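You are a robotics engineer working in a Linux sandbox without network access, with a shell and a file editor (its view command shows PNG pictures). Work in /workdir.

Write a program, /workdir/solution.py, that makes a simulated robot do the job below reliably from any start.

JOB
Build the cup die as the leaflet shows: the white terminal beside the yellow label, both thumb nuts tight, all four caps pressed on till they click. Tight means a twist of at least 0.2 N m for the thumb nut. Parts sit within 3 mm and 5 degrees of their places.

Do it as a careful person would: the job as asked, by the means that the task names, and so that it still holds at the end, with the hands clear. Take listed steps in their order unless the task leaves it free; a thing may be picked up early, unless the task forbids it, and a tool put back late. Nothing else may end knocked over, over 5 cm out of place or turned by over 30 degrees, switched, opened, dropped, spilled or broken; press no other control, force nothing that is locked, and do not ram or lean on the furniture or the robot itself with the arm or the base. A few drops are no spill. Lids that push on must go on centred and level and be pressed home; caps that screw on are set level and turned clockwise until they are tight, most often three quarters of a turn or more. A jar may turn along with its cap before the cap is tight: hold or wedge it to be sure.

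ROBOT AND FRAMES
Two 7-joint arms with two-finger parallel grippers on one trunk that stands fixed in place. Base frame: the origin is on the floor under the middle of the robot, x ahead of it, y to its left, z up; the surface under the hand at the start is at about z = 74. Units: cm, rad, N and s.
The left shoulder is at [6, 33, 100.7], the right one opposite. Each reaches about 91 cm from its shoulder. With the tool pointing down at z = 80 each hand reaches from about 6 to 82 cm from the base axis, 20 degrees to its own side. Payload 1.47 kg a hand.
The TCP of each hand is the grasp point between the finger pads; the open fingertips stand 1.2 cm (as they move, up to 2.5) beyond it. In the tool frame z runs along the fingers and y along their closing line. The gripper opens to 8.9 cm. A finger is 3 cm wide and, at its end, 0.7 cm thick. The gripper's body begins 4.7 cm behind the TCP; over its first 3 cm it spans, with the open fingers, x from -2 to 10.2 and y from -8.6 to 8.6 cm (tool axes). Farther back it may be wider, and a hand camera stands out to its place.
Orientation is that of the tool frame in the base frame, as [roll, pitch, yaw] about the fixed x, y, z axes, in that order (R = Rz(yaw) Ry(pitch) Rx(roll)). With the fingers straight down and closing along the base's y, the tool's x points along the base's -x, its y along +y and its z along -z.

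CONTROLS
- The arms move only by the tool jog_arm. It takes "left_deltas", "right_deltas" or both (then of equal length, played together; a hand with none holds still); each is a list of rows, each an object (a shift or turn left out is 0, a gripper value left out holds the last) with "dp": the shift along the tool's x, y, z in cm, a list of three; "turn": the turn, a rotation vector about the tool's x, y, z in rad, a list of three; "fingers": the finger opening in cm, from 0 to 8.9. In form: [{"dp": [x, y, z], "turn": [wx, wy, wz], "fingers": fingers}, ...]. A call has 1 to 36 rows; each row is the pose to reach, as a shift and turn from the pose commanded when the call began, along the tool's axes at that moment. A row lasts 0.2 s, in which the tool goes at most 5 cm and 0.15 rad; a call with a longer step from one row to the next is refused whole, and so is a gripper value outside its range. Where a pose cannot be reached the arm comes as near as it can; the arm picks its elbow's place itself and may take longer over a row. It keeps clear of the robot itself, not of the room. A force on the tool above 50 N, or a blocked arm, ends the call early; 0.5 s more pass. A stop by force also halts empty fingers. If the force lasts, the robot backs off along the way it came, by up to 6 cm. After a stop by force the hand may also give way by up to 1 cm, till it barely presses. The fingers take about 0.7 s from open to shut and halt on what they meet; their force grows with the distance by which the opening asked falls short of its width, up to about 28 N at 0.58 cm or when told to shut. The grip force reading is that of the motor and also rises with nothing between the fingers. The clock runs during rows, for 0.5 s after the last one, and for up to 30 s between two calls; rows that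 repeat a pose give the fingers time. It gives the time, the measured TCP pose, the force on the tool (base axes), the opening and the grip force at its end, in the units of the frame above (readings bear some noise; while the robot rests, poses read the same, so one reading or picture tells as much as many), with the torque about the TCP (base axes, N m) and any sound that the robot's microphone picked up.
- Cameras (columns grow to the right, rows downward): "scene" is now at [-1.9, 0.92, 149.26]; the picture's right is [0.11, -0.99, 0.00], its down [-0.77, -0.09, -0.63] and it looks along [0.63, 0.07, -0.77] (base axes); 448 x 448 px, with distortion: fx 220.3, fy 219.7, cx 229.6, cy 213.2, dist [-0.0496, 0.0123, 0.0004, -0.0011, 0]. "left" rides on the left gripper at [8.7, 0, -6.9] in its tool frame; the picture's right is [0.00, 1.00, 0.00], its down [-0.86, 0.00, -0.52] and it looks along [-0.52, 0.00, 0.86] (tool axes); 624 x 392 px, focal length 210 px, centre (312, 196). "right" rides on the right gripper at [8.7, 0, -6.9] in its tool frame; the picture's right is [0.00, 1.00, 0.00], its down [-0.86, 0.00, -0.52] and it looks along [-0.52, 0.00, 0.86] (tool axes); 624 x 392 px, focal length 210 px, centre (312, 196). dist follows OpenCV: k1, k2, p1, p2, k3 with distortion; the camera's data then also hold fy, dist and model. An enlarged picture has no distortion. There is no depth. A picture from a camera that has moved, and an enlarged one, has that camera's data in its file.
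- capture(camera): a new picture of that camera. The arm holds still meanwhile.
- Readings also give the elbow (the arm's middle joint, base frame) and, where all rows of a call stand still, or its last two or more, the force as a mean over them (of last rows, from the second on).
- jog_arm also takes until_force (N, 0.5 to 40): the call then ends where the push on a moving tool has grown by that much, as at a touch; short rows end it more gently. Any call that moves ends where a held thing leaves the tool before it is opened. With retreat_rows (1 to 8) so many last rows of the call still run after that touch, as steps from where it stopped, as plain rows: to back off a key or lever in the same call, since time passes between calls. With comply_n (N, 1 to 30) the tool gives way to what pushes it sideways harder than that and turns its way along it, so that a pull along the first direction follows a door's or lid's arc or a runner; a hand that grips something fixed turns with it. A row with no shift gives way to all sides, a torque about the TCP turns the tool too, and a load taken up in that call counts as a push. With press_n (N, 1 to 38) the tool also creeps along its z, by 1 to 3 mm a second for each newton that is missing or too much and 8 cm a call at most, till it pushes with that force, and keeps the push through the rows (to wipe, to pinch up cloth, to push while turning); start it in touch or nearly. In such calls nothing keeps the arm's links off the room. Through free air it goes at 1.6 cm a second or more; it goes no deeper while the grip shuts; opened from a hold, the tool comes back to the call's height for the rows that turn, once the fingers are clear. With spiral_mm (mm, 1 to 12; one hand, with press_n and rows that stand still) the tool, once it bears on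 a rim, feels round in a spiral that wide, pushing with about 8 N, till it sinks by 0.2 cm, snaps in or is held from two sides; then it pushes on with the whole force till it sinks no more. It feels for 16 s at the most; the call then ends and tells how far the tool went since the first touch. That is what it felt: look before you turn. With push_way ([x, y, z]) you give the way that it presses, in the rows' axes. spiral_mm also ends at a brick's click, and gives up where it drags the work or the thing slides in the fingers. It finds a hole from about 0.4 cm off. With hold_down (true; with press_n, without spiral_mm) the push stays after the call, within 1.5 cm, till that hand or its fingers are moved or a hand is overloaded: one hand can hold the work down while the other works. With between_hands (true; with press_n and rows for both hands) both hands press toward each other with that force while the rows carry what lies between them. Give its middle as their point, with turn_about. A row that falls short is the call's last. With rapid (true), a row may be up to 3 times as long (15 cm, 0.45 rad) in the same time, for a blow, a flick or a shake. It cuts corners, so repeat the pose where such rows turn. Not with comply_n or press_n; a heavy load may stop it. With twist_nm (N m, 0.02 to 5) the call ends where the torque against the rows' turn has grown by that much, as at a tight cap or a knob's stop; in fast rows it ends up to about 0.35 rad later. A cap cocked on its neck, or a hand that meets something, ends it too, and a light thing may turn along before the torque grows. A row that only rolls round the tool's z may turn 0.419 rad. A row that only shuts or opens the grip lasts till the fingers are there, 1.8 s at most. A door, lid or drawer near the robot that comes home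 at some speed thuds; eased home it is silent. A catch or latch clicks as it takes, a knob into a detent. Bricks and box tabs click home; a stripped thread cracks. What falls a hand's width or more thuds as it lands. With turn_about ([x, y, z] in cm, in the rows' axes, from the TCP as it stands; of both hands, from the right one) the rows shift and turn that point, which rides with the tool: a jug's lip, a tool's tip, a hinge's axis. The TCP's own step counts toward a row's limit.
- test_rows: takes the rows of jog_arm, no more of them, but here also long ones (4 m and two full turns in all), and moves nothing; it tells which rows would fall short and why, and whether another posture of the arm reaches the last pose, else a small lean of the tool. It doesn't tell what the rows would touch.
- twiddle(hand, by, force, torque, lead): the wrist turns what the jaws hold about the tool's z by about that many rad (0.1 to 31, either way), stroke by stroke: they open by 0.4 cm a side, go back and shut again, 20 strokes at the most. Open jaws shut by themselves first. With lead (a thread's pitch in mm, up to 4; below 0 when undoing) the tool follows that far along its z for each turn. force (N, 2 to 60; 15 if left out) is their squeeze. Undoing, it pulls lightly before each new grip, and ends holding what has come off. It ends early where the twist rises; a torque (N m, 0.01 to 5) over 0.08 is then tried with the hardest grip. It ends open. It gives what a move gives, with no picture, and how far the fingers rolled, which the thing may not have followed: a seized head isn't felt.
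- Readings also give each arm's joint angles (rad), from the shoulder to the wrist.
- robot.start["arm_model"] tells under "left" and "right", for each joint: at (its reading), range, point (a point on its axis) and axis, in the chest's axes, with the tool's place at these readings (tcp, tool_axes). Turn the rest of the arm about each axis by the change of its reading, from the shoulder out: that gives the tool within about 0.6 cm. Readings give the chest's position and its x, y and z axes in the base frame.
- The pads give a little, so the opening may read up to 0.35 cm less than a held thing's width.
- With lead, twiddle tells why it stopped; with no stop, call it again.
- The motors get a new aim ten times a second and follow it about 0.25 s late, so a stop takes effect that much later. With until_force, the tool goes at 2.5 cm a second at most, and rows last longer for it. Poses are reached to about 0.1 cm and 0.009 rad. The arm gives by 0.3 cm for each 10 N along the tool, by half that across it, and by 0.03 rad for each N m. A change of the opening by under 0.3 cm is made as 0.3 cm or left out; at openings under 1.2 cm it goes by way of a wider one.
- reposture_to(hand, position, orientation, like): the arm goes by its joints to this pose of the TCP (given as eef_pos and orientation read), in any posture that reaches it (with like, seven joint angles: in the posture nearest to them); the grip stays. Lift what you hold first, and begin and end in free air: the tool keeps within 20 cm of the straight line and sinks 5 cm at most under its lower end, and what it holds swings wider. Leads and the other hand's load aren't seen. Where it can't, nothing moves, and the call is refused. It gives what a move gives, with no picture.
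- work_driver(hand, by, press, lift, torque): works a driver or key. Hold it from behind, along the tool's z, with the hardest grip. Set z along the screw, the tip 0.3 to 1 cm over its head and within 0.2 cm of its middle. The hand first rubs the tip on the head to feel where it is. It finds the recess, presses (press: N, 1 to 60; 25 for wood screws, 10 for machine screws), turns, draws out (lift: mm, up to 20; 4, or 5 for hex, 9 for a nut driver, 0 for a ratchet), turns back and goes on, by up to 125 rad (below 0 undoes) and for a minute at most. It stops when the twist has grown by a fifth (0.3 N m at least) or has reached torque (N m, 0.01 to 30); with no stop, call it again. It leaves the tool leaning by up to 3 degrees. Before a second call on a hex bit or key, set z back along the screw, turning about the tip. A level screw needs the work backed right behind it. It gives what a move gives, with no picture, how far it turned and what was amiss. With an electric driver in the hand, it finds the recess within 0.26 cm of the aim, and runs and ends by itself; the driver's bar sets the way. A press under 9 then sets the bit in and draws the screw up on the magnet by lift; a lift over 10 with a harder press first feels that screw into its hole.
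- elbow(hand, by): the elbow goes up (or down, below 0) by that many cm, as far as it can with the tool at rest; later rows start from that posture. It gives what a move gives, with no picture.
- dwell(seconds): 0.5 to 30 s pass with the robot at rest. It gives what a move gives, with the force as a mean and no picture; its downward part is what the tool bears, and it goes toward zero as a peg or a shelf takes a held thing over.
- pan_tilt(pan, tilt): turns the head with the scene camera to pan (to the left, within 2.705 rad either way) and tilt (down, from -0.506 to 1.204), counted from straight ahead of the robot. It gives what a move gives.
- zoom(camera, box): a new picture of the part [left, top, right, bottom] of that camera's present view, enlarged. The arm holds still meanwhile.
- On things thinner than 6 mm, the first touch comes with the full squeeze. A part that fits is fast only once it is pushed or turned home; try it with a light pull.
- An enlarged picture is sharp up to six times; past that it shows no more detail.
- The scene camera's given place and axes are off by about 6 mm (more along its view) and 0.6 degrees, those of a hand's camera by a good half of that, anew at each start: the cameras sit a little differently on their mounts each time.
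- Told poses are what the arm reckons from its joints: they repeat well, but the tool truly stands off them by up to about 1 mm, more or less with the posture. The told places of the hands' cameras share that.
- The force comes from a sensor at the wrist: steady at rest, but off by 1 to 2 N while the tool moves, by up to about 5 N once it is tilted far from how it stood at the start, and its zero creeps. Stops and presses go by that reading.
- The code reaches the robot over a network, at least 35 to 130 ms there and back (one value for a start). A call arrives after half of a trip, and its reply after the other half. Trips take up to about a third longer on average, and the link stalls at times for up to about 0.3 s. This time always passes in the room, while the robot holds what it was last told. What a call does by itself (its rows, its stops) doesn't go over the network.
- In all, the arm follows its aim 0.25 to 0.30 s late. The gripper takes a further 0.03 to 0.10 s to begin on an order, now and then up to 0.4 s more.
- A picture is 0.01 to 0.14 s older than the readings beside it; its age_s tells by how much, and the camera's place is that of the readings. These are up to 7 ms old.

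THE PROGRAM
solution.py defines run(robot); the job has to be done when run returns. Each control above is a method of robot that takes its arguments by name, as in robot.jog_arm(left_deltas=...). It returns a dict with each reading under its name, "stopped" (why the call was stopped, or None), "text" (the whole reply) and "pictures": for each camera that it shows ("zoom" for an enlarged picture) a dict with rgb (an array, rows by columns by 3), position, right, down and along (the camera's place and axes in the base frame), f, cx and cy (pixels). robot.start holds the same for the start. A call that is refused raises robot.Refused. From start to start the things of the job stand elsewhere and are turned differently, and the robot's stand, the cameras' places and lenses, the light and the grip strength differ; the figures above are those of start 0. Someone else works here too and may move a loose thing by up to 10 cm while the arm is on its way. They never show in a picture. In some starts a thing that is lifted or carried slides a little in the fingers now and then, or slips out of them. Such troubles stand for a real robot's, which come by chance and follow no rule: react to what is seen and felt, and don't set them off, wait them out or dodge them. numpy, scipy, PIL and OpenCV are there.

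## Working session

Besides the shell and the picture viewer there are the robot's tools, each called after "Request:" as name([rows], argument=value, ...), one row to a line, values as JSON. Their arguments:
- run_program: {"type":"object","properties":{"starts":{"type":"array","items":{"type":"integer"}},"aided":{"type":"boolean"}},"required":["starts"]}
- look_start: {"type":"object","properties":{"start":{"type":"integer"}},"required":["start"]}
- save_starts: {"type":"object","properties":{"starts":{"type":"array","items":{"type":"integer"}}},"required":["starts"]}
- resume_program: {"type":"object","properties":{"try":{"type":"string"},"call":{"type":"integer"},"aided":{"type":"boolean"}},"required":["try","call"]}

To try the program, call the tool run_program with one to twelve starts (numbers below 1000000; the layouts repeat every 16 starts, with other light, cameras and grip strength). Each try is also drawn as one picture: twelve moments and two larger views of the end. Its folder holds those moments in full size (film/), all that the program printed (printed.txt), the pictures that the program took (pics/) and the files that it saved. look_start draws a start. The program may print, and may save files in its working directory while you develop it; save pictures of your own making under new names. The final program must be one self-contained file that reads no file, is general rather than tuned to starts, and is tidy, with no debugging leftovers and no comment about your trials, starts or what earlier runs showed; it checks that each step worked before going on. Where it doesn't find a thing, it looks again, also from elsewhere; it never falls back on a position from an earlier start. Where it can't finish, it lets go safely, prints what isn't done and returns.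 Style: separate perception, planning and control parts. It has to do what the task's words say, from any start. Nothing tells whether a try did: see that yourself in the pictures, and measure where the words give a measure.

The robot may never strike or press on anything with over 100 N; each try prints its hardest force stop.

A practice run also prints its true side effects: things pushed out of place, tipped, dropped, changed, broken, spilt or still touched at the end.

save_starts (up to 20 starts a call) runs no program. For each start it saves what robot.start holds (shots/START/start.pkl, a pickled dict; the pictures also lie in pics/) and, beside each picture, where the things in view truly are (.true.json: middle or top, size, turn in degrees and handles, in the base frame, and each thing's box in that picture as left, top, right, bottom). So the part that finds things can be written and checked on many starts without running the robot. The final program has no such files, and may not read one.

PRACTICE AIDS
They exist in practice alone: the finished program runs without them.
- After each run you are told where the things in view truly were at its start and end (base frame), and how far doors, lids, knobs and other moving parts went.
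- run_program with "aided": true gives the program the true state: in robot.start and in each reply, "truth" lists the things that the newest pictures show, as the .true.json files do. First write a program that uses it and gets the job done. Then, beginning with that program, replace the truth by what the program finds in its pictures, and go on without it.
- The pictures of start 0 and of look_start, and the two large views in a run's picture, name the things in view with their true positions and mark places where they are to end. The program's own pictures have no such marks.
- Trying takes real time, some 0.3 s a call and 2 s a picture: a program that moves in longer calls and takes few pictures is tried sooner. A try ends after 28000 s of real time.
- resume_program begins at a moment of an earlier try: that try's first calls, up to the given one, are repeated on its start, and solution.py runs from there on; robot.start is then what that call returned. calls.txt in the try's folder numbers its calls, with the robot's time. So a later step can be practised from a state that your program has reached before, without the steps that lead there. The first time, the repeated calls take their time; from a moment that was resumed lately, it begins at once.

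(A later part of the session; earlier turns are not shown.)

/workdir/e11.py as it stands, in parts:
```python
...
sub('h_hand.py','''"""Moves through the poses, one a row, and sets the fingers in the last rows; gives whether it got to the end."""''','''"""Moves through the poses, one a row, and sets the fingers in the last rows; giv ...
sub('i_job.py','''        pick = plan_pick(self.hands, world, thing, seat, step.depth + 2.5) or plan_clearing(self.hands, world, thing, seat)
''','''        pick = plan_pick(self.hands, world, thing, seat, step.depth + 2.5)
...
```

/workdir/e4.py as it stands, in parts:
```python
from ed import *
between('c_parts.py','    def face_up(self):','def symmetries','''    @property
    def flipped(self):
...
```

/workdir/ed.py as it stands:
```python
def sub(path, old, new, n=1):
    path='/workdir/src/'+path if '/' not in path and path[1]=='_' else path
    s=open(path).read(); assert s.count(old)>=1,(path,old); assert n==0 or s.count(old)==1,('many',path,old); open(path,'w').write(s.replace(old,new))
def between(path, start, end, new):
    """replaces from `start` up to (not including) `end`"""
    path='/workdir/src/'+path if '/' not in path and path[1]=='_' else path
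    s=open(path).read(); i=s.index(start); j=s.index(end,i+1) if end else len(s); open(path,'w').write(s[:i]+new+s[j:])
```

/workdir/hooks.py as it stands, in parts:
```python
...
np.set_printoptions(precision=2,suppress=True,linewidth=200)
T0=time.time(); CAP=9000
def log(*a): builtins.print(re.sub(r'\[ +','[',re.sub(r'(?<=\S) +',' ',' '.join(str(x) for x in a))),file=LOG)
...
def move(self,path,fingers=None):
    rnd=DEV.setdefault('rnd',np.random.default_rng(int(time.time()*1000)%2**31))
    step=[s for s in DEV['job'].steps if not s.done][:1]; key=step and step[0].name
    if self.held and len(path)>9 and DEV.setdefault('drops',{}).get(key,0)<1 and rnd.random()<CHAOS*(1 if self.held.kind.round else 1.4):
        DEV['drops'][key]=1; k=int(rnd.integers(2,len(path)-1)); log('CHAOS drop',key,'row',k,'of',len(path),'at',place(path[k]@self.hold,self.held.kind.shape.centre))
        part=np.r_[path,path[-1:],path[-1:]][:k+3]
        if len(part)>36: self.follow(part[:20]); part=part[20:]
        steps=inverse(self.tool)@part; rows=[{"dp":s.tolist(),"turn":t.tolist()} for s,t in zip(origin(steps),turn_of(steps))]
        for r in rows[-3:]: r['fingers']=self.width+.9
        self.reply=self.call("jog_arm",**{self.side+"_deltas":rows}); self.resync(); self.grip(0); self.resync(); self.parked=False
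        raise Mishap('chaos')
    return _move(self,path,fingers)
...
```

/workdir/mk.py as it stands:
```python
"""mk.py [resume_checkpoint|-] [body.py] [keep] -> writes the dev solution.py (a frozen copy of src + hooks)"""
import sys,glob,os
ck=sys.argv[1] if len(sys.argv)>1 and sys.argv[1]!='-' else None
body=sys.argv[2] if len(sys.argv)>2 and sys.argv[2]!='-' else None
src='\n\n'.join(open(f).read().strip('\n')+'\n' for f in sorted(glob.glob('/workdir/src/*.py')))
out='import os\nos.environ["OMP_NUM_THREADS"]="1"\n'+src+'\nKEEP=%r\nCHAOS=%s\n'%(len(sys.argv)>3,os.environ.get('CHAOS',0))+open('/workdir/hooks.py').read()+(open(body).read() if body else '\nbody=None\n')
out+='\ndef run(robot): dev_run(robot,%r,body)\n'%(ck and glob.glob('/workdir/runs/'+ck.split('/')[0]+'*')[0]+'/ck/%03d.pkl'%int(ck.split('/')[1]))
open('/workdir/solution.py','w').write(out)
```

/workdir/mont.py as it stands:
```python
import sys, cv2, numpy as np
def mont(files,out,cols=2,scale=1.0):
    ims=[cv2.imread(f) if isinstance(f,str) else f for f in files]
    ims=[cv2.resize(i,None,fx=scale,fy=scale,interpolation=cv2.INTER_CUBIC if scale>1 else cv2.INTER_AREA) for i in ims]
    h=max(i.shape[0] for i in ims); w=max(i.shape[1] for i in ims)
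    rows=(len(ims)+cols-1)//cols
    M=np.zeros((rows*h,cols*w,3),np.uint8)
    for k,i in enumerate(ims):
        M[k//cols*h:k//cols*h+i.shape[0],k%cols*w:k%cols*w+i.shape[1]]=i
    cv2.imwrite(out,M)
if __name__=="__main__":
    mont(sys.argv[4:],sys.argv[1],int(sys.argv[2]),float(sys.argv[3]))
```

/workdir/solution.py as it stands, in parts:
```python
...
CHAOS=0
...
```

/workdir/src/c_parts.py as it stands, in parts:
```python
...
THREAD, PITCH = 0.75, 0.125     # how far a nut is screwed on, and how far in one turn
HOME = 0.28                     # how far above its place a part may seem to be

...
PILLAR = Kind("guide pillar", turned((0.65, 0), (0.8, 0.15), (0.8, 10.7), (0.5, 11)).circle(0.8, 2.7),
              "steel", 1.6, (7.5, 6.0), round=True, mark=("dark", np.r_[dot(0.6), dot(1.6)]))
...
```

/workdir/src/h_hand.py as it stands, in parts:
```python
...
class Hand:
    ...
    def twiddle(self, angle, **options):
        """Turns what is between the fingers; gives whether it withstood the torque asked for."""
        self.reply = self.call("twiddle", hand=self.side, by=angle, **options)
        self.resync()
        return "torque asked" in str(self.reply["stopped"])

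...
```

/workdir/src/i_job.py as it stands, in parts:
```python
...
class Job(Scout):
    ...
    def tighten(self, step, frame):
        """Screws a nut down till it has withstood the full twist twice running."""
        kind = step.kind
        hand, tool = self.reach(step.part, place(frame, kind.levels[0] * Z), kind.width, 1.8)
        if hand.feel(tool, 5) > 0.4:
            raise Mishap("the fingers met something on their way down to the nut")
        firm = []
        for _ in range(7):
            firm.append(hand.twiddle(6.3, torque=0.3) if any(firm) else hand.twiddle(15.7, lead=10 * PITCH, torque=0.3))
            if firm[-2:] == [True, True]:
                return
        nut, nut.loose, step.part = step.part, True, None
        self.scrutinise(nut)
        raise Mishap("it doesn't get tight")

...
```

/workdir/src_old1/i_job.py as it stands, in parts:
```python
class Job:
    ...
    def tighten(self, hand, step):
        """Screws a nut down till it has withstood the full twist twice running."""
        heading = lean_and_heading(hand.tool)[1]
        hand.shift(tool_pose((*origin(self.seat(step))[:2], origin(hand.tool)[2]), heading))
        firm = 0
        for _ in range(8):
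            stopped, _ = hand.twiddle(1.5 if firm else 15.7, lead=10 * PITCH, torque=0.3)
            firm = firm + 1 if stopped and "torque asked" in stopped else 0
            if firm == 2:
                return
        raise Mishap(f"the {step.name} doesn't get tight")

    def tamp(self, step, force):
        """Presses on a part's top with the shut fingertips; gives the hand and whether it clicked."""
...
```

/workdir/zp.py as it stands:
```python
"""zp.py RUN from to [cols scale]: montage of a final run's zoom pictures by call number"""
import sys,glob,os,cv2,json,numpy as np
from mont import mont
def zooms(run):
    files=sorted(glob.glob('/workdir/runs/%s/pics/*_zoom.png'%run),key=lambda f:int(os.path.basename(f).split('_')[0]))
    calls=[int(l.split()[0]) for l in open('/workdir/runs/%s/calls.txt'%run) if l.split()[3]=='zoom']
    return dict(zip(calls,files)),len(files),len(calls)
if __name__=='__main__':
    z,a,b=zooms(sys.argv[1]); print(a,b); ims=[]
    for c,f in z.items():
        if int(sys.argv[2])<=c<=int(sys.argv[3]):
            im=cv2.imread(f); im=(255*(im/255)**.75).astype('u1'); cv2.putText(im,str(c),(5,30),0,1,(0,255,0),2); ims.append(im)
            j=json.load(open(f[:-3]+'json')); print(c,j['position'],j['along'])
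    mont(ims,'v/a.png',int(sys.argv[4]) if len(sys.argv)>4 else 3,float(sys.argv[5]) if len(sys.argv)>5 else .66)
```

View /workdir/v/a.png

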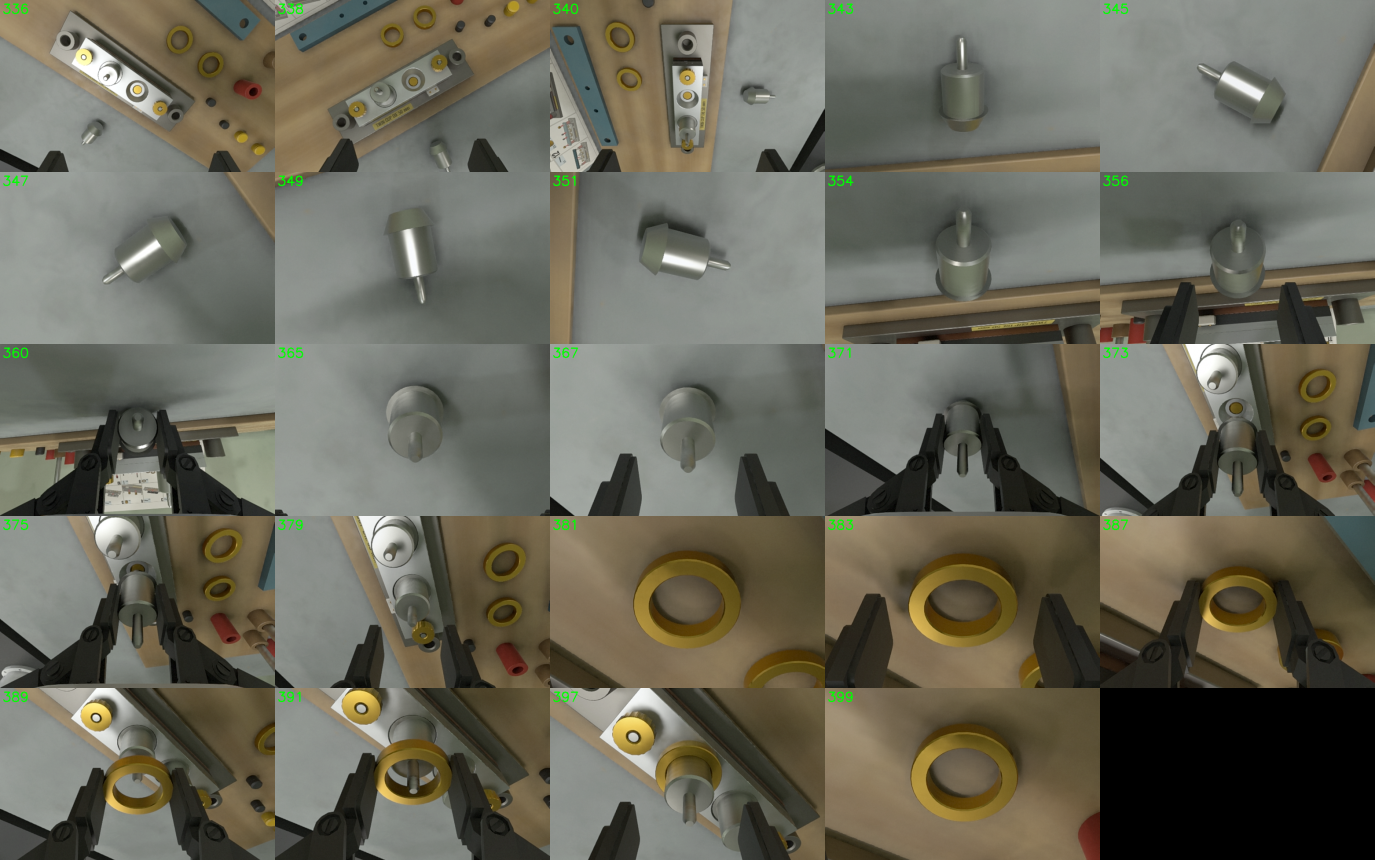

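```bash
cd /workdir && sed -n '305,316p' runs/028_start84/calls.txt | tr '\n' ';'; python zp.py 028_start84 303 330 4 .5 | head -40
```

```text
305 1115.5 s jog_arm;306 1115.6 s zoom;307 1117.2 s jog_arm;308 1120.0 s jog_arm;309 1121.6 s jog_arm;310 1121.7 s zoom;311 1126.9 s jog_arm;312 1128.1 s jog_arm;313 1129.5 s jog_arm;314 1134.8 s jog_arm;315 1134.9 s zoom;316 1138.6 s jog_arm;219 219
304 [44.36, 17.32, 94.47] [-0.2605, -0.447, -0.8557]
306 [44.69, 17.43, 91.02] [-0.2596, -0.4466, -0.8562]
310 [44.65, 17.45, 85.97] [-0.2602, -0.4465, -0.8561]
315 [38.01, 5.97, 108.86] [0.5576, -0.2123, -0.8024]
317 [54.57, -4.75, 109.66] [0.0007, -0.0146, -0.9999]
319 [60.35, 4.57, 113.05] [-0.2984, -0.2086, -0.9313]
321 [47.78, 3.4, 106.27] [0.0647, -0.0283, -0.9976]
323 [53.82, -16.71, 108.9] [-0.0018, 0.5857, -0.8106]
325 [58.52, 0.12, 106.49] [-0.3568, 0.0012, -0.9342]
327 [56.26, 4.24, 106.37] [-0.1977, -0.3012, -0.9328]
329 [56.35, -4.01, 106.42] [-0.1971, 0.2995, -0.9335]
```

View /workdir/v/a.png

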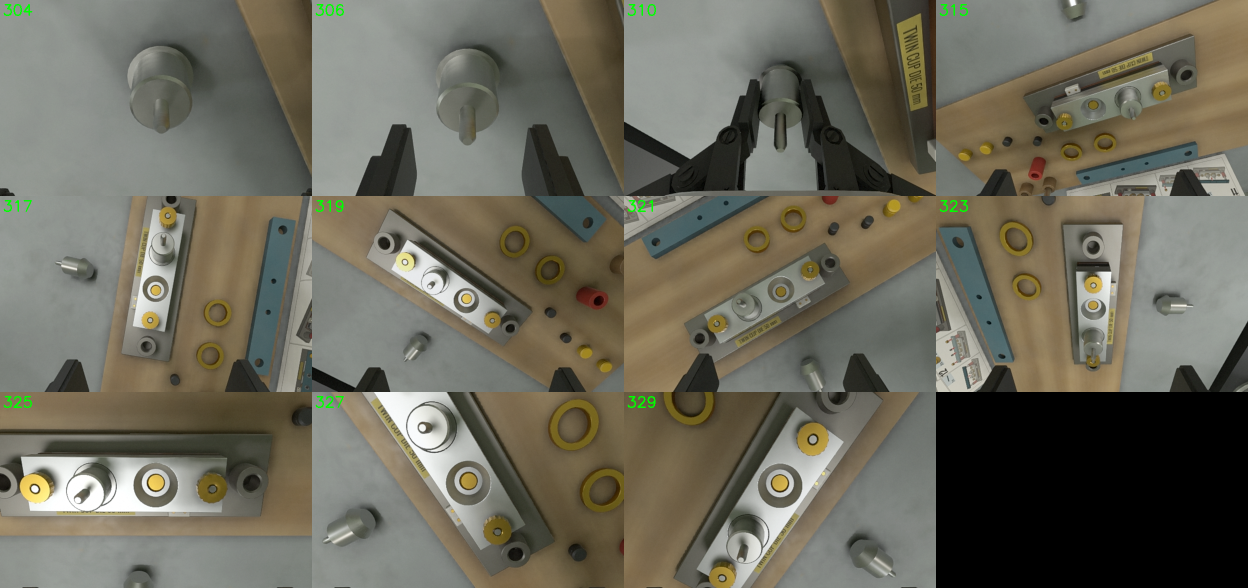

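```bash
cd /workdir && for r in runs/026_* runs/027_*; do echo -n "${r#runs/} "; grep -E "twiddle|=== .*nut" $r/log.txt | sed -E 's/=== .*/|/; s/.*by=([0-9.]+).*w[0-9.]+( STOP)?.*rolled: ([0-9.]+) \/ strokes: ([0-9]+).*/\2\3(\4)/; s/ STOP/*/' | tr '\n' ' '; echo; done; for n in 80 81 82 83 84 85 86 87; do echo -n "$n "; grep -c twiddle runs/028_start$n/calls.txt; done
```

```text
026_start49 | 15.708(7) 15.708(7) *6.388(5) *3.491(5) | 15.708(6) 15.708(6) *6.423(5) *2.496(4) 
026_start51 | 15.708(7) 15.708(7) *6.562(5) *0.489(2) | | | 15.708(6) 15.708(6) *6.266(4) *0.017(2) 
026_start54 | 15.708(7) 15.708(7) *7.4(8) *3.194(6) | 15.708(6) 15.708(6) *6.493(5) *2.827(4) 
026_start58 | 15.708(7) 15.708(7) *7.61(7) *0.017(2) | 15.708(7) 15.708(7) *6.318(5) *0.017(2) 
026_start59 | 15.708(6) 15.708(6) *6.266(4) *0.017(2) | 15.708(7) 15.708(7) *7.592(7) *0.017(2) 
026_start60 | 15.708(7) 15.708(7) *6.388(5) *3.176(4) | 15.708(6) 15.708(6) *6.44(4) *0.017(2) 
026_start61 | 15.708(7) 15.708(7) *6.528(5) *0.0(2) | 15.708(6) 15.708(6) *7.313(7) *1.885(5) 
026_start63 | 15.708(6) 15.708(6) *6.074(4) *1.012(4) | 15.708(7) 15.708(7) *6.981(5) 6.301(5) *3.142(4) *1.484(5) 
027_start64 | 15.708(7) 15.708(7) *10.332(8) *1.012(4) | 15.708(7) 15.708(6) *6.336(5) *1.03(4) 
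027_start66 | 15.708(7) 15.708(7) *6.58(5) *3.473(4) | 15.708(7) 15.708(7) *6.58(5) *4.136(4) 
027_start68 | 15.708(7) 15.708(7) *7.959(7) *1.047(4) | 15.708(7) 15.708(7) *6.336(5) *0.017(2) 
027_start69 | 15.708(7) 15.708(6) *6.336(5) *0.017(2) | 15.708(6) 15.708(6) *6.493(5) 6.301(6) *0.349(2) *0.017(2) 
027_start71 | 15.708(7) 15.708(7) *8.116(7) *0.017(2) | 15.708(7) 15.708(7) *6.65(5) *0.017(2) 
027_start72 | 15.708(7) 15.708(7) *6.493(5) *0.0(2) | 15.708(7) 15.708(7) *7.575(7) *3.526(4) 
027_start73 | 15.708(7) 15.708(7) *7.365(8) *0.349(2) | 15.708(6) 15.708(6) *6.58(4) *0.017(2) 
027_start78 | 15.708(7) 15.708(7) *6.475(5) 6.301(6) *0.367(2) 6.301(7) *5.428(7) | | *0.367(2) *0.017(2) | 15.708(6) 15.708(6) *6.161(4) *0.017(2) 
80 8
81 9
82 8
83 10
84 8
85 8
86 15
87 8
```

```bash
cd /workdir && python - <<'E'
from ed import *
sub('i_job.py','''"""Screws a nut down till it has withstood the full twist twice running."""''','''"""Screws a nut down till it has twice withstood well over the twist that counts as tight."""''')
between('i_job.py','        firm = []\n','        nut, nut.loose','''        firm = 0
        for count in range(8):
            if count < 3 and not firm:
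                firm += hand.twiddle(5 * np.pi, lead=10 * PITCH, torque=1.5 * TIGHT)
            else:
                firm += hand.twiddle(2 * np.pi, torque=(1.5 if count < 5 else 1.25) * TIGHT)
            if firm == 2:
                return
''')
sub('c_parts.py','''HOME = 0.28 ''','''TIGHT = 0.2                     # the least twist of a tight nut, N m
HOME = 0.28 ''')
E
(python t35.py 30 3 pillar_cap ejector_plug > v/o1.txt 2>&1 &); python t35.py 30 3 punch_cap thumb_nut > v/o2.txt; sleep 1; cat v/o1.txt v/o2.txt | sed 's/  */ /g' | awk '{k=$1; n[k]++} /direct/{d[k]++} /nopick|LOOP|norest/{print} / [lr][0-9]+ [lr][0-9]+ [lr][0-9]+ /{print} END{for(k in n) print k,n[k],d[k]}'
```

```text
pillar_cap 0 73 [ 59.7 -20. 76.5] [ 0.5 -0.8 0. ] nopick 0s
ejector_plug 21 73 [44.2 4.6 75. ] [-0.4 0.9 0. ] nopick 0s
ejector_plug 23 68 [ 44.5 -13.8 75. ] [-0.4 0.9 0. ] nopick 0s
punch_cap 5 64 [ 73.5 -10.3 76. ] [ 0. -0. -1.] r90 l90 l0 direct 13s
punch_cap 12 68 [44.2 10.2 75. ] [-0.4 -0.9 0. ] nopick 0s
punch_cap 13 78 [43.9 -2.1 74.9] [-0.1 -1. 0. ] nopick 0s
punch_cap 21 73 [44.4 4.5 75. ] [ 0.4 -0.9 0. ] nopick 0s
punch_cap 27 72 [ 68.9 -12.2 76. ] [-1. -0.1 0. ] r90 r90 r90 r0 direct 9s
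thumb_nut 22 72 [49.3 -8.8 74.7] [-0. -0. -1.] nopick 1s
thumb_nut 25 68 [ 69.5 -11.6 76.1] [ 0. -0. -1.] r180 r91 r0 direct 15s
ejector_plug 27 25
punch_cap 30 27
thumb_nut 30 29
pillar_cap 30 29
```

```bash
cd /workdir && python - <<'E'
from ed import *
sub('hooks.py',"rnd.random()<CHAOS*(1 if self.held.kind.round else 1.4)","rnd.random()<CHAOS*(2.6 if self.held.kind is PILLAR else 1 if self.held.kind.round else 2)")
sub('hooks.py',"CAP=9000","CAP=13000")
E
CHAOS=0.27 python mk.py - - keep; df -h /workdir | tail -1; free -m | head -2
```

```text
/dev/vda        252G   16G   66G  20% /
               total        used        free      shared  buff/cache   available
Mem:            3984         368        3399          13         481        3615
```

Request:
run_program(starts=[104,105,106,107,108,109,110,111])

```text
start 104: the program ran to its end; ended at 3935 s after 1266 calls; force stops 0; side effects: none; picture: runs/031_start104/film.png
truly, at the start (base frame, cm): insulating plate middle [49.8, 29.1, 75.4], turned 130.0 degrees; heater plate middle [64.4, 31.0, 75.8], turned -90.0 degrees; cavity block middle [74.5, 31.0, 76.3], turned -90.0 degrees; punch plate middle [79.5, 3.0, 75.8], turned -90.0 degrees; ejector plug middle [46.1, -15.5, 75.0], turned 127.0 degrees; cup punch middle [45.2, 10.2, 77.5], turned -47.0 degrees; draw ring middle [70.5, -1.5, 75.7], turned -90.0 degrees; guide pillar middle [78.5, -19.5, 80.7], turned -90.0 degrees; rubber spring middle [71.0, -18.5, 77.5], turned -90.0 degrees; ejector plug middle [54.5, -22.0, 76.2], turned -90.0 degrees; cup punch middle [67.0, 15.6, 78.7], turned -144.0 degrees; draw ring middle [70.5, -9.7, 75.7], turned -90.0 degrees; guide pillar middle [78.5, -26.5, 80.7], turned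 -90.0 degrees; rubber spring middle [80.5, -34.8, 77.5], turned -58.0 degrees; thumb nut middle [54.5, -27.5, 76.0], turned 90.0 degrees; punch cap middle [59.0, -16.5, 76.0], turned 103.0 degrees
truly, at the end (base frame, cm): insulating plate middle [58.5, 3.0, 77.2], turned 90.0 degrees; heater plate middle [57.9, 3.0, 78.2], turned -90.0 degrees; cavity block middle [58.6, 3.0, 79.9], turned -90.0 degrees; punch plate middle [58.5, 3.0, 85.0], turned -90.0 degrees; ejector plug middle [58.5, 5.9, 78.6], turned 156.0 degrees; cup punch middle [58.6, 5.9, 83.1], turned -90.0 degrees; draw ring middle [58.6, 5.9, 81.5], turned -53.0 degrees; rubber spring middle [58.5, 15.5, 82.1], turned -8.0 degrees; ejector plug middle [58.5, 0.1, 78.6], turned -72.0 degrees; cup punch middle [58.6, 0.2, 83.1], turned 180.0 degrees; draw ring middle [58.7, 0.2, 81.5], turned -44.0 degrees; guide pillar middle [58.5, -9.3, 82.3], turned -111.0 degrees; rubber spring middle [58.6, -9.3, 82.1], turned -88.0 degrees; thumb nut middle [58.5, 10.9, 81.8], turned 90.0 degrees; punch cap middle [58.6, 0.2, 86.5], turned 163.0 degrees; pillar cap middle [58.5, 15.4, 87.4], turned 89.0 degrees
done 20 real 5910 20 mishaps

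start 105: the program ran to its end; ended at 2297 s after 799 calls; force stops 0; side effects: none; picture: runs/031_start105/film.png
truly, at the start (base frame, cm): insulating plate middle [50.5, 31.0, 75.6], turned -90.0 degrees; heater plate middle [59.4, 31.0, 75.8], turned -90.0 degrees; cavity block middle [71.4, 35.1, 76.3], turned 67.0 degrees; punch plate middle [74.5, 3.0, 75.8], turned -90.0 degrees; ejector plug middle [40.4, -3.0, 75.0], turned 81.0 degrees; cup punch middle [43.1, 21.4, 77.5], turned 5.0 degrees; draw ring middle [65.5, -1.5, 75.7], turned -90.0 degrees; guide pillar middle [73.5, -19.5, 80.7], turned -90.0 degrees; rubber spring middle [55.5, -15.9, 77.5], turned -92.0 degrees; ejector plug middle [49.5, -22.0, 76.2], turned -90.0 degrees; cup punch middle [65.5, 6.5, 78.7], turned -90.0 degrees; draw ring middle [35.0, -10.8, 74.5], turned -82.0 degrees; guide pillar middle [73.5, -26.5, 80.7], turned -90.0 degrees; rubber spring middle [68.4, -17.5, 77.5], turned -129.0 degrees; thumb nut middle [49.5, -27.5, 76.0], turned 90.0 degrees; punch cap middle [60.4, -15.9, 76.0], turned 155.0 degrees
truly, at the end (base frame, cm): insulating plate middle [53.6, 3.0, 77.2], turned -90.0 degrees; heater plate middle [53.0, 3.0, 78.2], turned -90.0 degrees; cavity block middle [53.6, 3.0, 79.9], turned 90.0 degrees; punch plate middle [53.5, 3.1, 85.0], turned -90.0 degrees; ejector plug middle [53.6, 5.9, 78.6], turned -3.0 degrees; cup punch middle [53.6, 0.2, 83.1], turned -55.0 degrees; draw ring middle [53.6, 5.9, 81.5], turned -105.0 degrees; guide pillar middle [53.6, 15.5, 82.3], turned -56.0 degrees; rubber spring middle [53.6, 15.4, 82.1], turned -75.0 degrees; ejector plug middle [53.6, 0.1, 78.6], turned -90.0 degrees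; cup punch middle [53.6, 5.9, 83.1], turned -134.0 degrees; draw ring middle [53.7, 0.2, 81.5], turned -97.0 degrees; guide pillar middle [53.6, -9.4, 82.3], turned -67.0 degrees; rubber spring middle [53.6, -9.3, 82.1], turned -70.0 degrees; thumb nut middle [53.6, 11.0, 81.8], turned -53.0 degrees; punch cap middle [53.6, 5.9, 86.5], turned -84.0 degrees
done 20 real 3902 8 mishaps

start 106: the program ran to its end; ended at 2619 s after 875 calls; force stops 0; side effects: none; picture: runs/031_start106/film.png
truly, at the start (base frame, cm): insulating plate middle [45.2, 22.9, 75.4], turned 86.0 degrees; heater plate middle [59.4, 16.0, 75.8], turned -90.0 degrees; cavity block middle [73.8, 17.9, 76.3], turned 25.0 degrees; punch plate middle [74.5, -12.0, 75.8], turned -90.0 degrees; ejector plug middle [42.4, -16.0, 75.0], turned -51.0 degrees; cup punch middle [49.2, 6.7, 78.7], turned -7.0 degrees; draw ring middle [65.5, -16.5, 75.7], turned -90.0 degrees; guide pillar middle [73.5, -34.5, 80.7], turned -90.0 degrees; rubber spring middle [66.0, -33.5, 77.5], turned -90.0 degrees; ejector plug middle [49.5, -37.0, 76.2], turned -90.0 degrees; cup punch middle [40.3, 4.9, 77.5], turned -169.0 degrees; draw ring middle [65.5, -24.7, 75.7], turned -90.0 degrees; guide pillar middle [73.5, -41.5, 80.7], turned -90.0 degrees; rubber spring middle [83.0, -45.0, 75.5], turned -96.0 degrees; thumb nut middle [49.5, -42.5, 76.0], turned 90.0 degrees; punch cap middle [57.5, -31.5, 76.0], turned 90.0 degrees
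truly, at the end (base frame, cm): insulating plate middle [53.5, -11.9, 77.2], turned 90.0 degrees; heater plate middle [52.9, -11.9, 78.2], turned -90.0 degrees; cavity block middle [53.5, -11.9, 79.9], turned -90.0 degrees; punch plate middle [53.6, -12.0, 85.0], turned -90.0 degrees; ejector plug middle [53.5, -9.1, 78.6], turned -35.0 degrees; cup punch middle [53.5, -9.1, 83.1], turned 22.0 degrees; draw ring middle [53.6, -9.1, 81.5], turned -75.0 degrees; guide pillar middle [53.5, 0.4, 82.3], turned -162.0 degrees; rubber spring middle [53.5, 0.5, 82.1], turned -30.0 degrees; ejector plug middle [53.5, -14.9, 78.6], turned -90.0 degrees; cup punch middle [53.5, -14.8, 83.1], turned -139.0 degrees; draw ring middle [53.5, -14.8, 81.5], turned -45.0 degrees; guide pillar middle [53.5, -24.4, 82.3], turned -78.0 degrees; rubber spring middle [53.6, -24.4, 82.1], turned 150.0 degrees; thumb nut middle [53.5, -4.1, 81.8], turned 75.0 degrees; punch cap middle [53.5, -9.1, 86.5], turned 75.0 degrees
done 20 real 4268 11 mishaps

start 107: the program ran to its end; ended at 2141 s after 758 calls; force stops 0; side effects: none; picture: runs/031_start107/film.png
truly, at the start (base frame, cm): insulating plate middle [42.6, 32.7, 74.4], turned 69.0 degrees; heater plate middle [68.3, 29.0, 75.8], turned -89.0 degrees; cavity block middle [80.3, 38.5, 76.3], turned -77.0 degrees; punch plate middle [79.5, 3.0, 75.8], turned -90.0 degrees; ejector plug middle [47.4, -14.6, 75.0], turned -35.0 degrees; cup punch middle [56.3, 21.7, 78.7], turned 164.0 degrees; draw ring middle [70.5, -1.5, 75.7], turned -90.0 degrees; guide pillar middle [78.5, -19.5, 80.7], turned -90.0 degrees; rubber spring middle [70.4, -15.6, 77.5], turned 22.0 degrees; ejector plug middle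 [54.5, -22.0, 76.2], turned -90.0 degrees; cup punch middle [46.6, -1.6, 77.5], turned 148.0 degrees; draw ring middle [70.5, -9.7, 75.7], turned -90.0 degrees; guide pillar middle [78.5, -26.5, 80.7], turned -90.0 degrees; rubber spring middle [71.0, -25.5, 77.5], turned -90.0 degrees; thumb nut middle [54.5, -27.5, 76.0], turned 90.0 degrees; punch cap middle [65.7, -16.2, 76.0], turned 145.0 degrees
truly, at the end (base frame, cm): insulating plate middle [58.5, 3.0, 77.2], turned 90.0 degrees; heater plate middle [57.9, 3.1, 78.2], turned -90.0 degrees; cavity block middle [58.5, 3.1, 79.9], turned -90.0 degrees; punch plate middle [58.5, 3.1, 85.0], turned -90.0 degrees; ejector plug middle [58.5, 5.9, 78.6], turned -20.0 degrees; cup punch middle [58.6, 0.1, 83.1], turned 104.0 degrees; draw ring middle [58.6, 6.0, 81.5], turned -127.0 degrees; guide pillar middle [58.5, 15.4, 82.3], turned -168.0 degrees; rubber spring middle [58.5, 15.5, 82.1], turned 68.0 degrees; ejector plug middle [58.5, 0.2, 78.6], turned -107.0 degrees; cup punch middle [58.5, 5.9, 83.1], turned -165.0 degrees; draw ring middle [58.6, 0.1, 81.5], turned -90.0 degrees; guide pillar middle [58.5, -9.3, 82.3], turned -74.0 degrees; rubber spring middle [58.5, -9.3, 82.1], turned -45.0 degrees; thumb nut middle [58.5, 10.9, 81.8], turned 37.0 degrees; punch cap middle [58.5, 5.9, 86.5], turned -109.0 degrees
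done 20 real 3757 6 mishaps

start 108: the program ran to its end; ended at 2078 s after 729 calls; force stops 0; side effects: none; picture: runs/031_start108/film.png
truly, at the start (base frame, cm): insulating plate middle [51.6, 27.1, 75.6], turned -143.0 degrees; heater plate middle [66.5, 32.5, 75.8], turned -88.0 degrees; cavity block middle [81.3, 38.0, 76.3], turned -170.0 degrees; punch plate middle [79.5, 3.0, 75.8], turned -90.0 degrees; ejector plug middle [45.1, 2.0, 75.0], turned -91.0 degrees; cup punch middle [67.0, 19.3, 78.7], turned -7.0 degrees; draw ring middle [44.9, -4.2, 74.5], turned -29.0 degrees; guide pillar middle [78.5, -19.5, 80.7], turned -90.0 degrees; rubber spring middle [71.0, -18.5, 77.5], turned -90.0 degrees; ejector plug middle [54.5, -22.0, 76.2], turned -90.0 degrees; cup punch middle [70.5, 6.5, 78.7], turned -90.0 degrees; draw ring middle [70.5, -9.7, 75.7], turned -90.0 degrees; guide pillar middle [78.5, -26.5, 80.7], turned -90.0 degrees; rubber spring middle [73.5, -28.4, 77.5], turned 157.0 degrees; thumb nut middle [54.5, -27.5, 76.0], turned 90.0 degrees; punch cap middle [62.5, -16.5, 76.0], turned 90.0 degrees
truly, at the end (base frame, cm): insulating plate middle [58.5, 3.0, 77.2], turned -90.0 degrees; heater plate middle [57.9, 2.9, 78.2], turned -90.0 degrees; cavity block middle [58.5, 3.0, 79.9], turned 90.0 degrees; punch plate middle [58.6, 3.0, 85.0], turned -90.0 degrees; ejector plug middle [58.5, 5.8, 78.6], turned -61.0 degrees; cup punch middle [58.6, 0.2, 83.1], turned -66.0 degrees; draw ring middle [58.4, 5.9, 81.5], turned -28.0 degrees; guide pillar middle [58.5, 15.4, 82.3], turned -86.0 degrees; rubber spring middle [58.5, 15.4, 82.1], turned -45.0 degrees; ejector plug middle [58.5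, 0.0, 78.6], turned -100.0 degrees; cup punch middle [58.5, 5.9, 83.1], turned -150.0 degrees; draw ring middle [58.6, 0.2, 81.5], turned 14.0 degrees; guide pillar middle [58.5, -9.4, 82.3], turned -75.0 degrees; rubber spring middle [58.5, -9.4, 82.1], turned -120.0 degrees; thumb nut middle [58.5, 10.9, 81.8], turned 105.0 degrees; punch cap middle [58.5, 5.9, 86.5], turned 105.0 degrees
done 20 real 3559 6 mishaps

start 109: the program ran to its end; ended at 2206 s after 747 calls; force stops 0; side effects: none; picture: runs/031_start109/film.png
truly, at the start (base frame, cm): insulating plate middle [45.0, 20.2, 75.4], turned 103.0 degrees; heater plate middle [59.4, 16.0, 75.8], turned -90.0 degrees; cavity block middle [78.3, 15.2, 76.3], turned 167.0 degrees; punch plate middle [74.5, -12.0, 75.8], turned -90.0 degrees; ejector plug middle [49.5, -31.5, 76.2], turned -90.0 degrees; cup punch middle [65.5, -1.0, 78.7], turned -90.0 degrees; draw ring middle [65.5, -16.5, 75.7], turned -90.0 degrees; guide pillar middle [73.5, -34.5, 80.7], turned -90.0 degrees; rubber spring middle [66.0, -33.5, 77.5], turned -90.0 degrees; ejector plug middle [49.5, -37.0, 76.2], turned -90.0 degrees; cup punch middle [39.5, -11.1, 77.5], turned 163.0 degrees; draw ring middle [65.5, -24.7, 75.7], turned -90.0 degrees; guide pillar middle [73.5, -41.5, 80.7], turned -90.0 degrees; rubber spring middle [74.0, -49.0, 77.5], turned 7.0 degrees; thumb nut middle [49.5, -42.5, 76.0], turned 90.0 degrees; punch cap middle [57.5, -31.5, 76.0], turned 90.0 degrees
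truly, at the end (base frame, cm): insulating plate middle [53.4, -11.8, 77.2], turned 90.0 degrees; heater plate middle [52.8, -11.9, 78.2], turned -90.0 degrees; cavity block middle [53.4, -11.8, 79.9], turned -91.0 degrees; punch plate middle [53.5, -11.9, 85.0], turned -90.0 degrees; ejector plug middle [53.4, -9.0, 78.6], turned -90.0 degrees; cup punch middle [53.4, -14.8, 83.1], turned -32.0 degrees; draw ring middle [53.4, -8.9, 81.5], turned -89.0 degrees; guide pillar middle [53.4, 0.5, 82.3], turned -59.0 degrees; rubber spring middle [53.5, 0.5, 82.1], turned -36.0 degrees; ejector plug middle [53.4, -14.8, 78.6], turned -94.0 degrees; cup punch middle [53.4, -8.9, 83.1], turned -152.0 degrees; draw ring middle [53.4, -14.8, 81.5], turned -35.0 degrees; guide pillar middle [53.4, -24.3, 82.3], turned -93.0 degrees; rubber spring middle [53.4, -24.3, 82.1], turned -72.0 degrees; thumb nut middle [53.4, -4.0, 81.8], turned 89.0 degrees; punch cap middle [53.4, -8.9, 86.5], turned 75.0 degrees
done 20 real 4143 8 mishaps

start 110: the program ran to its end; ended at 1985 s after 637 calls; force stops 0; side effects: none; picture: runs/031_start110/film.png
truly, at the start (base frame, cm): insulating plate middle [48.0, 31.1, 75.6], turned 95.0 degrees; heater plate middle [58.2, 35.4, 75.8], turned -103.0 degrees; cavity block middle [69.5, 31.0, 76.3], turned -90.0 degrees; punch plate middle [75.8, 4.0, 75.8], turned -91.0 degrees; ejector plug middle [46.4, -16.8, 76.2], turned -179.0 degrees; cup punch middle [41.2, 6.9, 77.5], turned 18.0 degrees; draw ring middle [65.5, -1.5, 75.7], turned -90.0 degrees; guide pillar middle [73.5, -19.5, 80.7], turned -90.0 degrees; rubber spring middle [66.0, -18.5, 77.5], turned -90.0 degrees; ejector plug middle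 [49.5, -22.0, 76.2], turned -90.0 degrees; cup punch middle [65.5, 6.5, 78.7], turned -90.0 degrees; draw ring middle [65.5, -9.7, 75.7], turned -90.0 degrees; guide pillar middle [73.5, -26.5, 80.7], turned -90.0 degrees; rubber spring middle [77.5, -35.4, 77.5], turned 120.0 degrees; thumb nut middle [49.5, -27.5, 76.0], turned 90.0 degrees; punch cap middle [55.1, -15.0, 76.0], turned 133.0 degrees
truly, at the end (base frame, cm): insulating plate middle [53.5, 3.0, 77.2], turned 90.0 degrees; heater plate middle [52.8, 3.1, 78.2], turned -90.0 degrees; cavity block middle [64.0, 20.7, 76.3], turned -89.0 degrees; punch plate middle [75.8, 4.0, 75.8], turned -91.0 degrees; ejector plug middle [53.4, 6.0, 78.6], turned 163.0 degrees; cup punch middle [41.2, 6.9, 77.5], turned 18.0 degrees; draw ring middle [65.5, -1.5, 75.7], turned -90.0 degrees; guide pillar middle [73.5, -19.5, 80.7], turned -90.0 degrees; rubber spring middle [66.0, -18.5, 77.5], turned -90.0 degrees; ejector plug middle [53.4, 0.2, 78.6], turned -88.0 degrees; cup punch middle [65.5, 6.5, 78.7], turned -90.0 degrees; draw ring middle [65.5, -9.7, 75.7], turned -90.0 degrees; guide pillar middle [73.5, -26.5, 80.7], turned -90.0 degrees; rubber spring middle [77.5, -35.4, 77.5], turned 120.0 degrees; thumb nut middle [49.5, -27.5, 76.0], turned 90.0 degrees; punch cap middle [55.1, -15.0, 76.0], turned 133.0 degrees
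done 4 real 3011 15 mishaps

start 111: the program ran to its end; ended at 2037 s after 730 calls; force stops 0; side effects: none; picture: runs/031_start111/film.png
truly, at the start (base frame, cm): insulating plate middle [53.2, 35.2, 75.6], turned 66.0 degrees; heater plate middle [64.4, 31.0, 75.8], turned -90.0 degrees; cavity block middle [74.5, 31.0, 76.3], turned -90.0 degrees; punch plate middle [79.5, 3.0, 75.8], turned -90.0 degrees; ejector plug middle [45.1, -0.3, 75.0], turned 77.0 degrees; cup punch middle [70.5, 14.0, 78.7], turned -90.0 degrees; draw ring middle [70.5, -1.5, 75.7], turned -90.0 degrees; guide pillar middle [78.5, -19.5, 80.7], turned -90.0 degrees; rubber spring middle [71.0, -18.5, 77.5], turned -90.0 degrees; ejector plug middle [54.5, -22.0, 76.2], turned -90.0 degrees; cup punch middle [70.5, 6.5, 78.7], turned -90.0 degrees; draw ring middle [70.5, -9.7, 75.7], turned -90.0 degrees; guide pillar middle [78.5, -26.5, 80.7], turned -90.0 degrees; rubber spring middle [74.2, -40.3, 75.6], turned 176.0 degrees; thumb nut middle [54.5, -27.5, 76.0], turned 90.0 degrees; punch cap middle [65.4, -15.5, 76.0], turned -150.0 degrees
truly, at the end (base frame, cm): insulating plate middle [58.5, 3.1, 77.2], turned 90.0 degrees; heater plate middle [58.0, 3.0, 78.2], turned -90.0 degrees; cavity block middle [58.5, 3.1, 79.9], turned -90.0 degrees; punch plate middle [58.6, 3.0, 85.0], turned 90.0 degrees; ejector plug middle [58.5, 5.9, 78.6], turned 46.0 degrees; cup punch middle [58.6, 0.2, 83.1], turned -150.0 degrees; draw ring middle [58.6, 5.9, 81.5], turned -92.0 degrees; guide pillar middle [58.5, 15.4, 82.3], turned -89.0 degrees; rubber spring middle [58.5, 15.5, 82.1], turned -46.0 degrees; ejector plug middle [58.6,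 0.1, 78.6], turned -34.0 degrees; cup punch middle [58.6, 5.9, 83.1], turned -152.0 degrees; draw ring middle [58.6, 0.2, 81.5], turned -47.0 degrees; guide pillar middle [58.5, -9.4, 82.3], turned -75.0 degrees; rubber spring middle [58.5, -9.4, 82.1], turned -105.0 degrees; thumb nut middle [58.5, 10.9, 81.8], turned 106.0 degrees; punch cap middle [58.6, 5.9, 86.5], turned -132.0 degrees
done 20 real 3467 5 mishaps
```

```bash
cd /workdir; for n in 104 105 106 107 108 109 110 111; do echo "--- $n"; grep "=== MISHAP" runs/031_start$n/log.txt | sed -E 's/=== MISHAP //; s/ \(checkpoint ([0-9]+).*/ @\1/; s/the (left|right) hand didn.t get to its goal//; s/\(stopped in row.*left the tool.*one\)/SLIP/' | cut -c1-100 | tr '\n' ';'; echo; done
```

```text
--- 104
heater plate: chaos @81;right ejector plug: chaos @207;right ejector plug: it isn't home @264;right ejector plug: the ejector plug lay where it couldn't be grasped @290;right ejector plug: the ejector plug lay where it couldn't be grasped @317;right ejector plug: the ejector plug lay where it couldn't be grasped @344;right ejector plug: the ejector plug lay where it couldn't be grasped @371;left cup punch: chaos @526;left draw ring: chaos @595;right draw ring: chaos @644;left guide pillar: chaos @693;right guide pillar: chaos @751;left rubber spring: chaos @821;right rubber spring: chaos @875;right rubber spring: the cameras can't be brought to see enough @927;right rubber spring: it isn't home @944;punch plate: chaos @1007;left punch cap: chaos @1120;left punch cap: the fingers met something on their way down to the punch cap @1149;right punch cap: the punch cap is out of reach @1187;
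--- 105
left ejector plug: chaos @96;left thumb nut: chaos @242;right thumb nut: chaos @306;left guide pillar: chaos @432;right guide pillar: chaos @481;punch plate: chaos @582;left pillar cap: chaos @633;right punch cap: chaos @749;
--- 106
insulating plate: chaos @62;heater plate: chaos @114;cavity block: chaos @235;cavity block:  SLIP @267;right thumb nut: chaos @346;right thumb nut: the thumb nut lay where it couldn't be grasped @373;left guide pillar: chaos @497;right guide pillar: the guide pillar doesn't go in @572;right guide pillar: chaos @596;punch plate: chaos @701;right pillar cap: chaos @778;
--- 107
heater plate: chaos @78;left thumb nut: chaos @230;left thumb nut: it isn't home @248;left draw ring: chaos @366;left guide pillar: chaos @433;punch plate: chaos @606;
--- 108
insulating plate: chaos @61;right ejector plug: chaos @172;right draw ring: chaos @366;left guide pillar: chaos @415;right rubber spring: chaos @515;punch plate: chaos @578;
--- 109
insulating plate: chaos @62;right ejector plug:  SLIP @182;cavity block: the cavity block doesn't go in @278;cavity block: chaos @281;left draw ring:  SLIP @414;right draw ring: chaos @440;right guide pillar: chaos @507;right rubber spring: chaos @589;
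--- 110
insulating plate: chaos @113;heater plate:  SLIP @164;left ejector plug: chaos @217;cavity block: chaos @331;cavity block:  SLIP @363;cavity block: the cavity block lay where it couldn't be grasped @391;cavity block: the cavity block lay where it couldn't be grasped @418;cavity block: the cavity block lay where it couldn't be grasped @445;cavity block: the cavity block lay where it couldn't be grasped @472;cavity block: the cavity block lay where it couldn't be grasped @499;cavity block: the cavity block lay where it couldn't be grasped @526;cavity block: the cavity block lay where it couldn't be grasped @553;cavity block: the cavity block lay where it couldn't be grasped @580;cavity block: the cavity block lay where it couldn't be grasped @607;cavity block: the cavity block lay where it couldn't be grasped @634;
--- 111
heater plate: chaos @79;right ejector plug: chaos @176;cavity block: chaos @239;left guide pillar: chaos @413;right rubber spring: chaos @527;
```

```bash
cd /workdir && ls && wc -l src/*.py && cat seg.sh && cat final.py
```

```text
Kleft.pkl
b1.py
b2.py
b3.py
coll.py
dev.py
dev0.py
dims.py
dims2.py
dims3.py
e1.py
e10.py
e11.py
e2.py
e3.py
e4.py
e5.py
e6.py
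e7.py
e8.py
e9.py
ed.py
final.py
final_v1.py
hooks.py
kin0.py
kin1.py
lay.py
lg.sh
mk.py
mont.py
off.py
ortho.py
pics
replay.py
runs
seg.sh
shots
solution.py
src
src_old1
src_old2
src_old3
src_old4
src_old5
src_old6
start0
t0.py
t1.py
t10.py
t11.py
t12.py
t13.py
t14.py
t15.py
t16.py
t17.py
t18.py
t19.py
t2.py
t20.py
t21.py
t22.py
t23.py
t24.py
t25.py
t26.py
t27.py
t28.py
t29.py
t3.py
t30.py
t31.py
t32.py
t33.py
t34.py
t35.py
t36.py
t37.py
t38.py
t4.py
t5.py
t6.py
t7.py
t8.py
t9.py
v
zp.py
   114 src/a_geom.py
   173 src/b_shape.py
   183 src/c_parts.py
   358 src/d_view.py
   282 src/e_world.py
    59 src/f_kin.py
   326 src/g_plan.py
   172 src/h_hand.py
   502 src/i_job.py
  2169 total
#!/bin/bash
# seg.sh RUN from to : log lines between call numbers
awk -v a=$2 -v b=$3 '/^[0-9]+ [LR]/{n=$1} n>=a && n<=b' $(ls -d /workdir/runs/$1*|head -1)/log.txt | grep -v "tool off" | cut -c1-${4:-190}
"""writes the final solution.py from src, without the dev prints"""
import glob,re
src='\n\n'.join(open(f).read().strip('\n')+'\n' for f in sorted(glob.glob('/workdir/src/*.py')))
src,n=re.subn(r'\n +print\("(gap|pressed)[^\n]*','',src)
open('/workdir/solution.py','w').write(src); compile(src,'solution','exec'); print(n,'dev prints removed;',src.count('\n'),'lines')
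```

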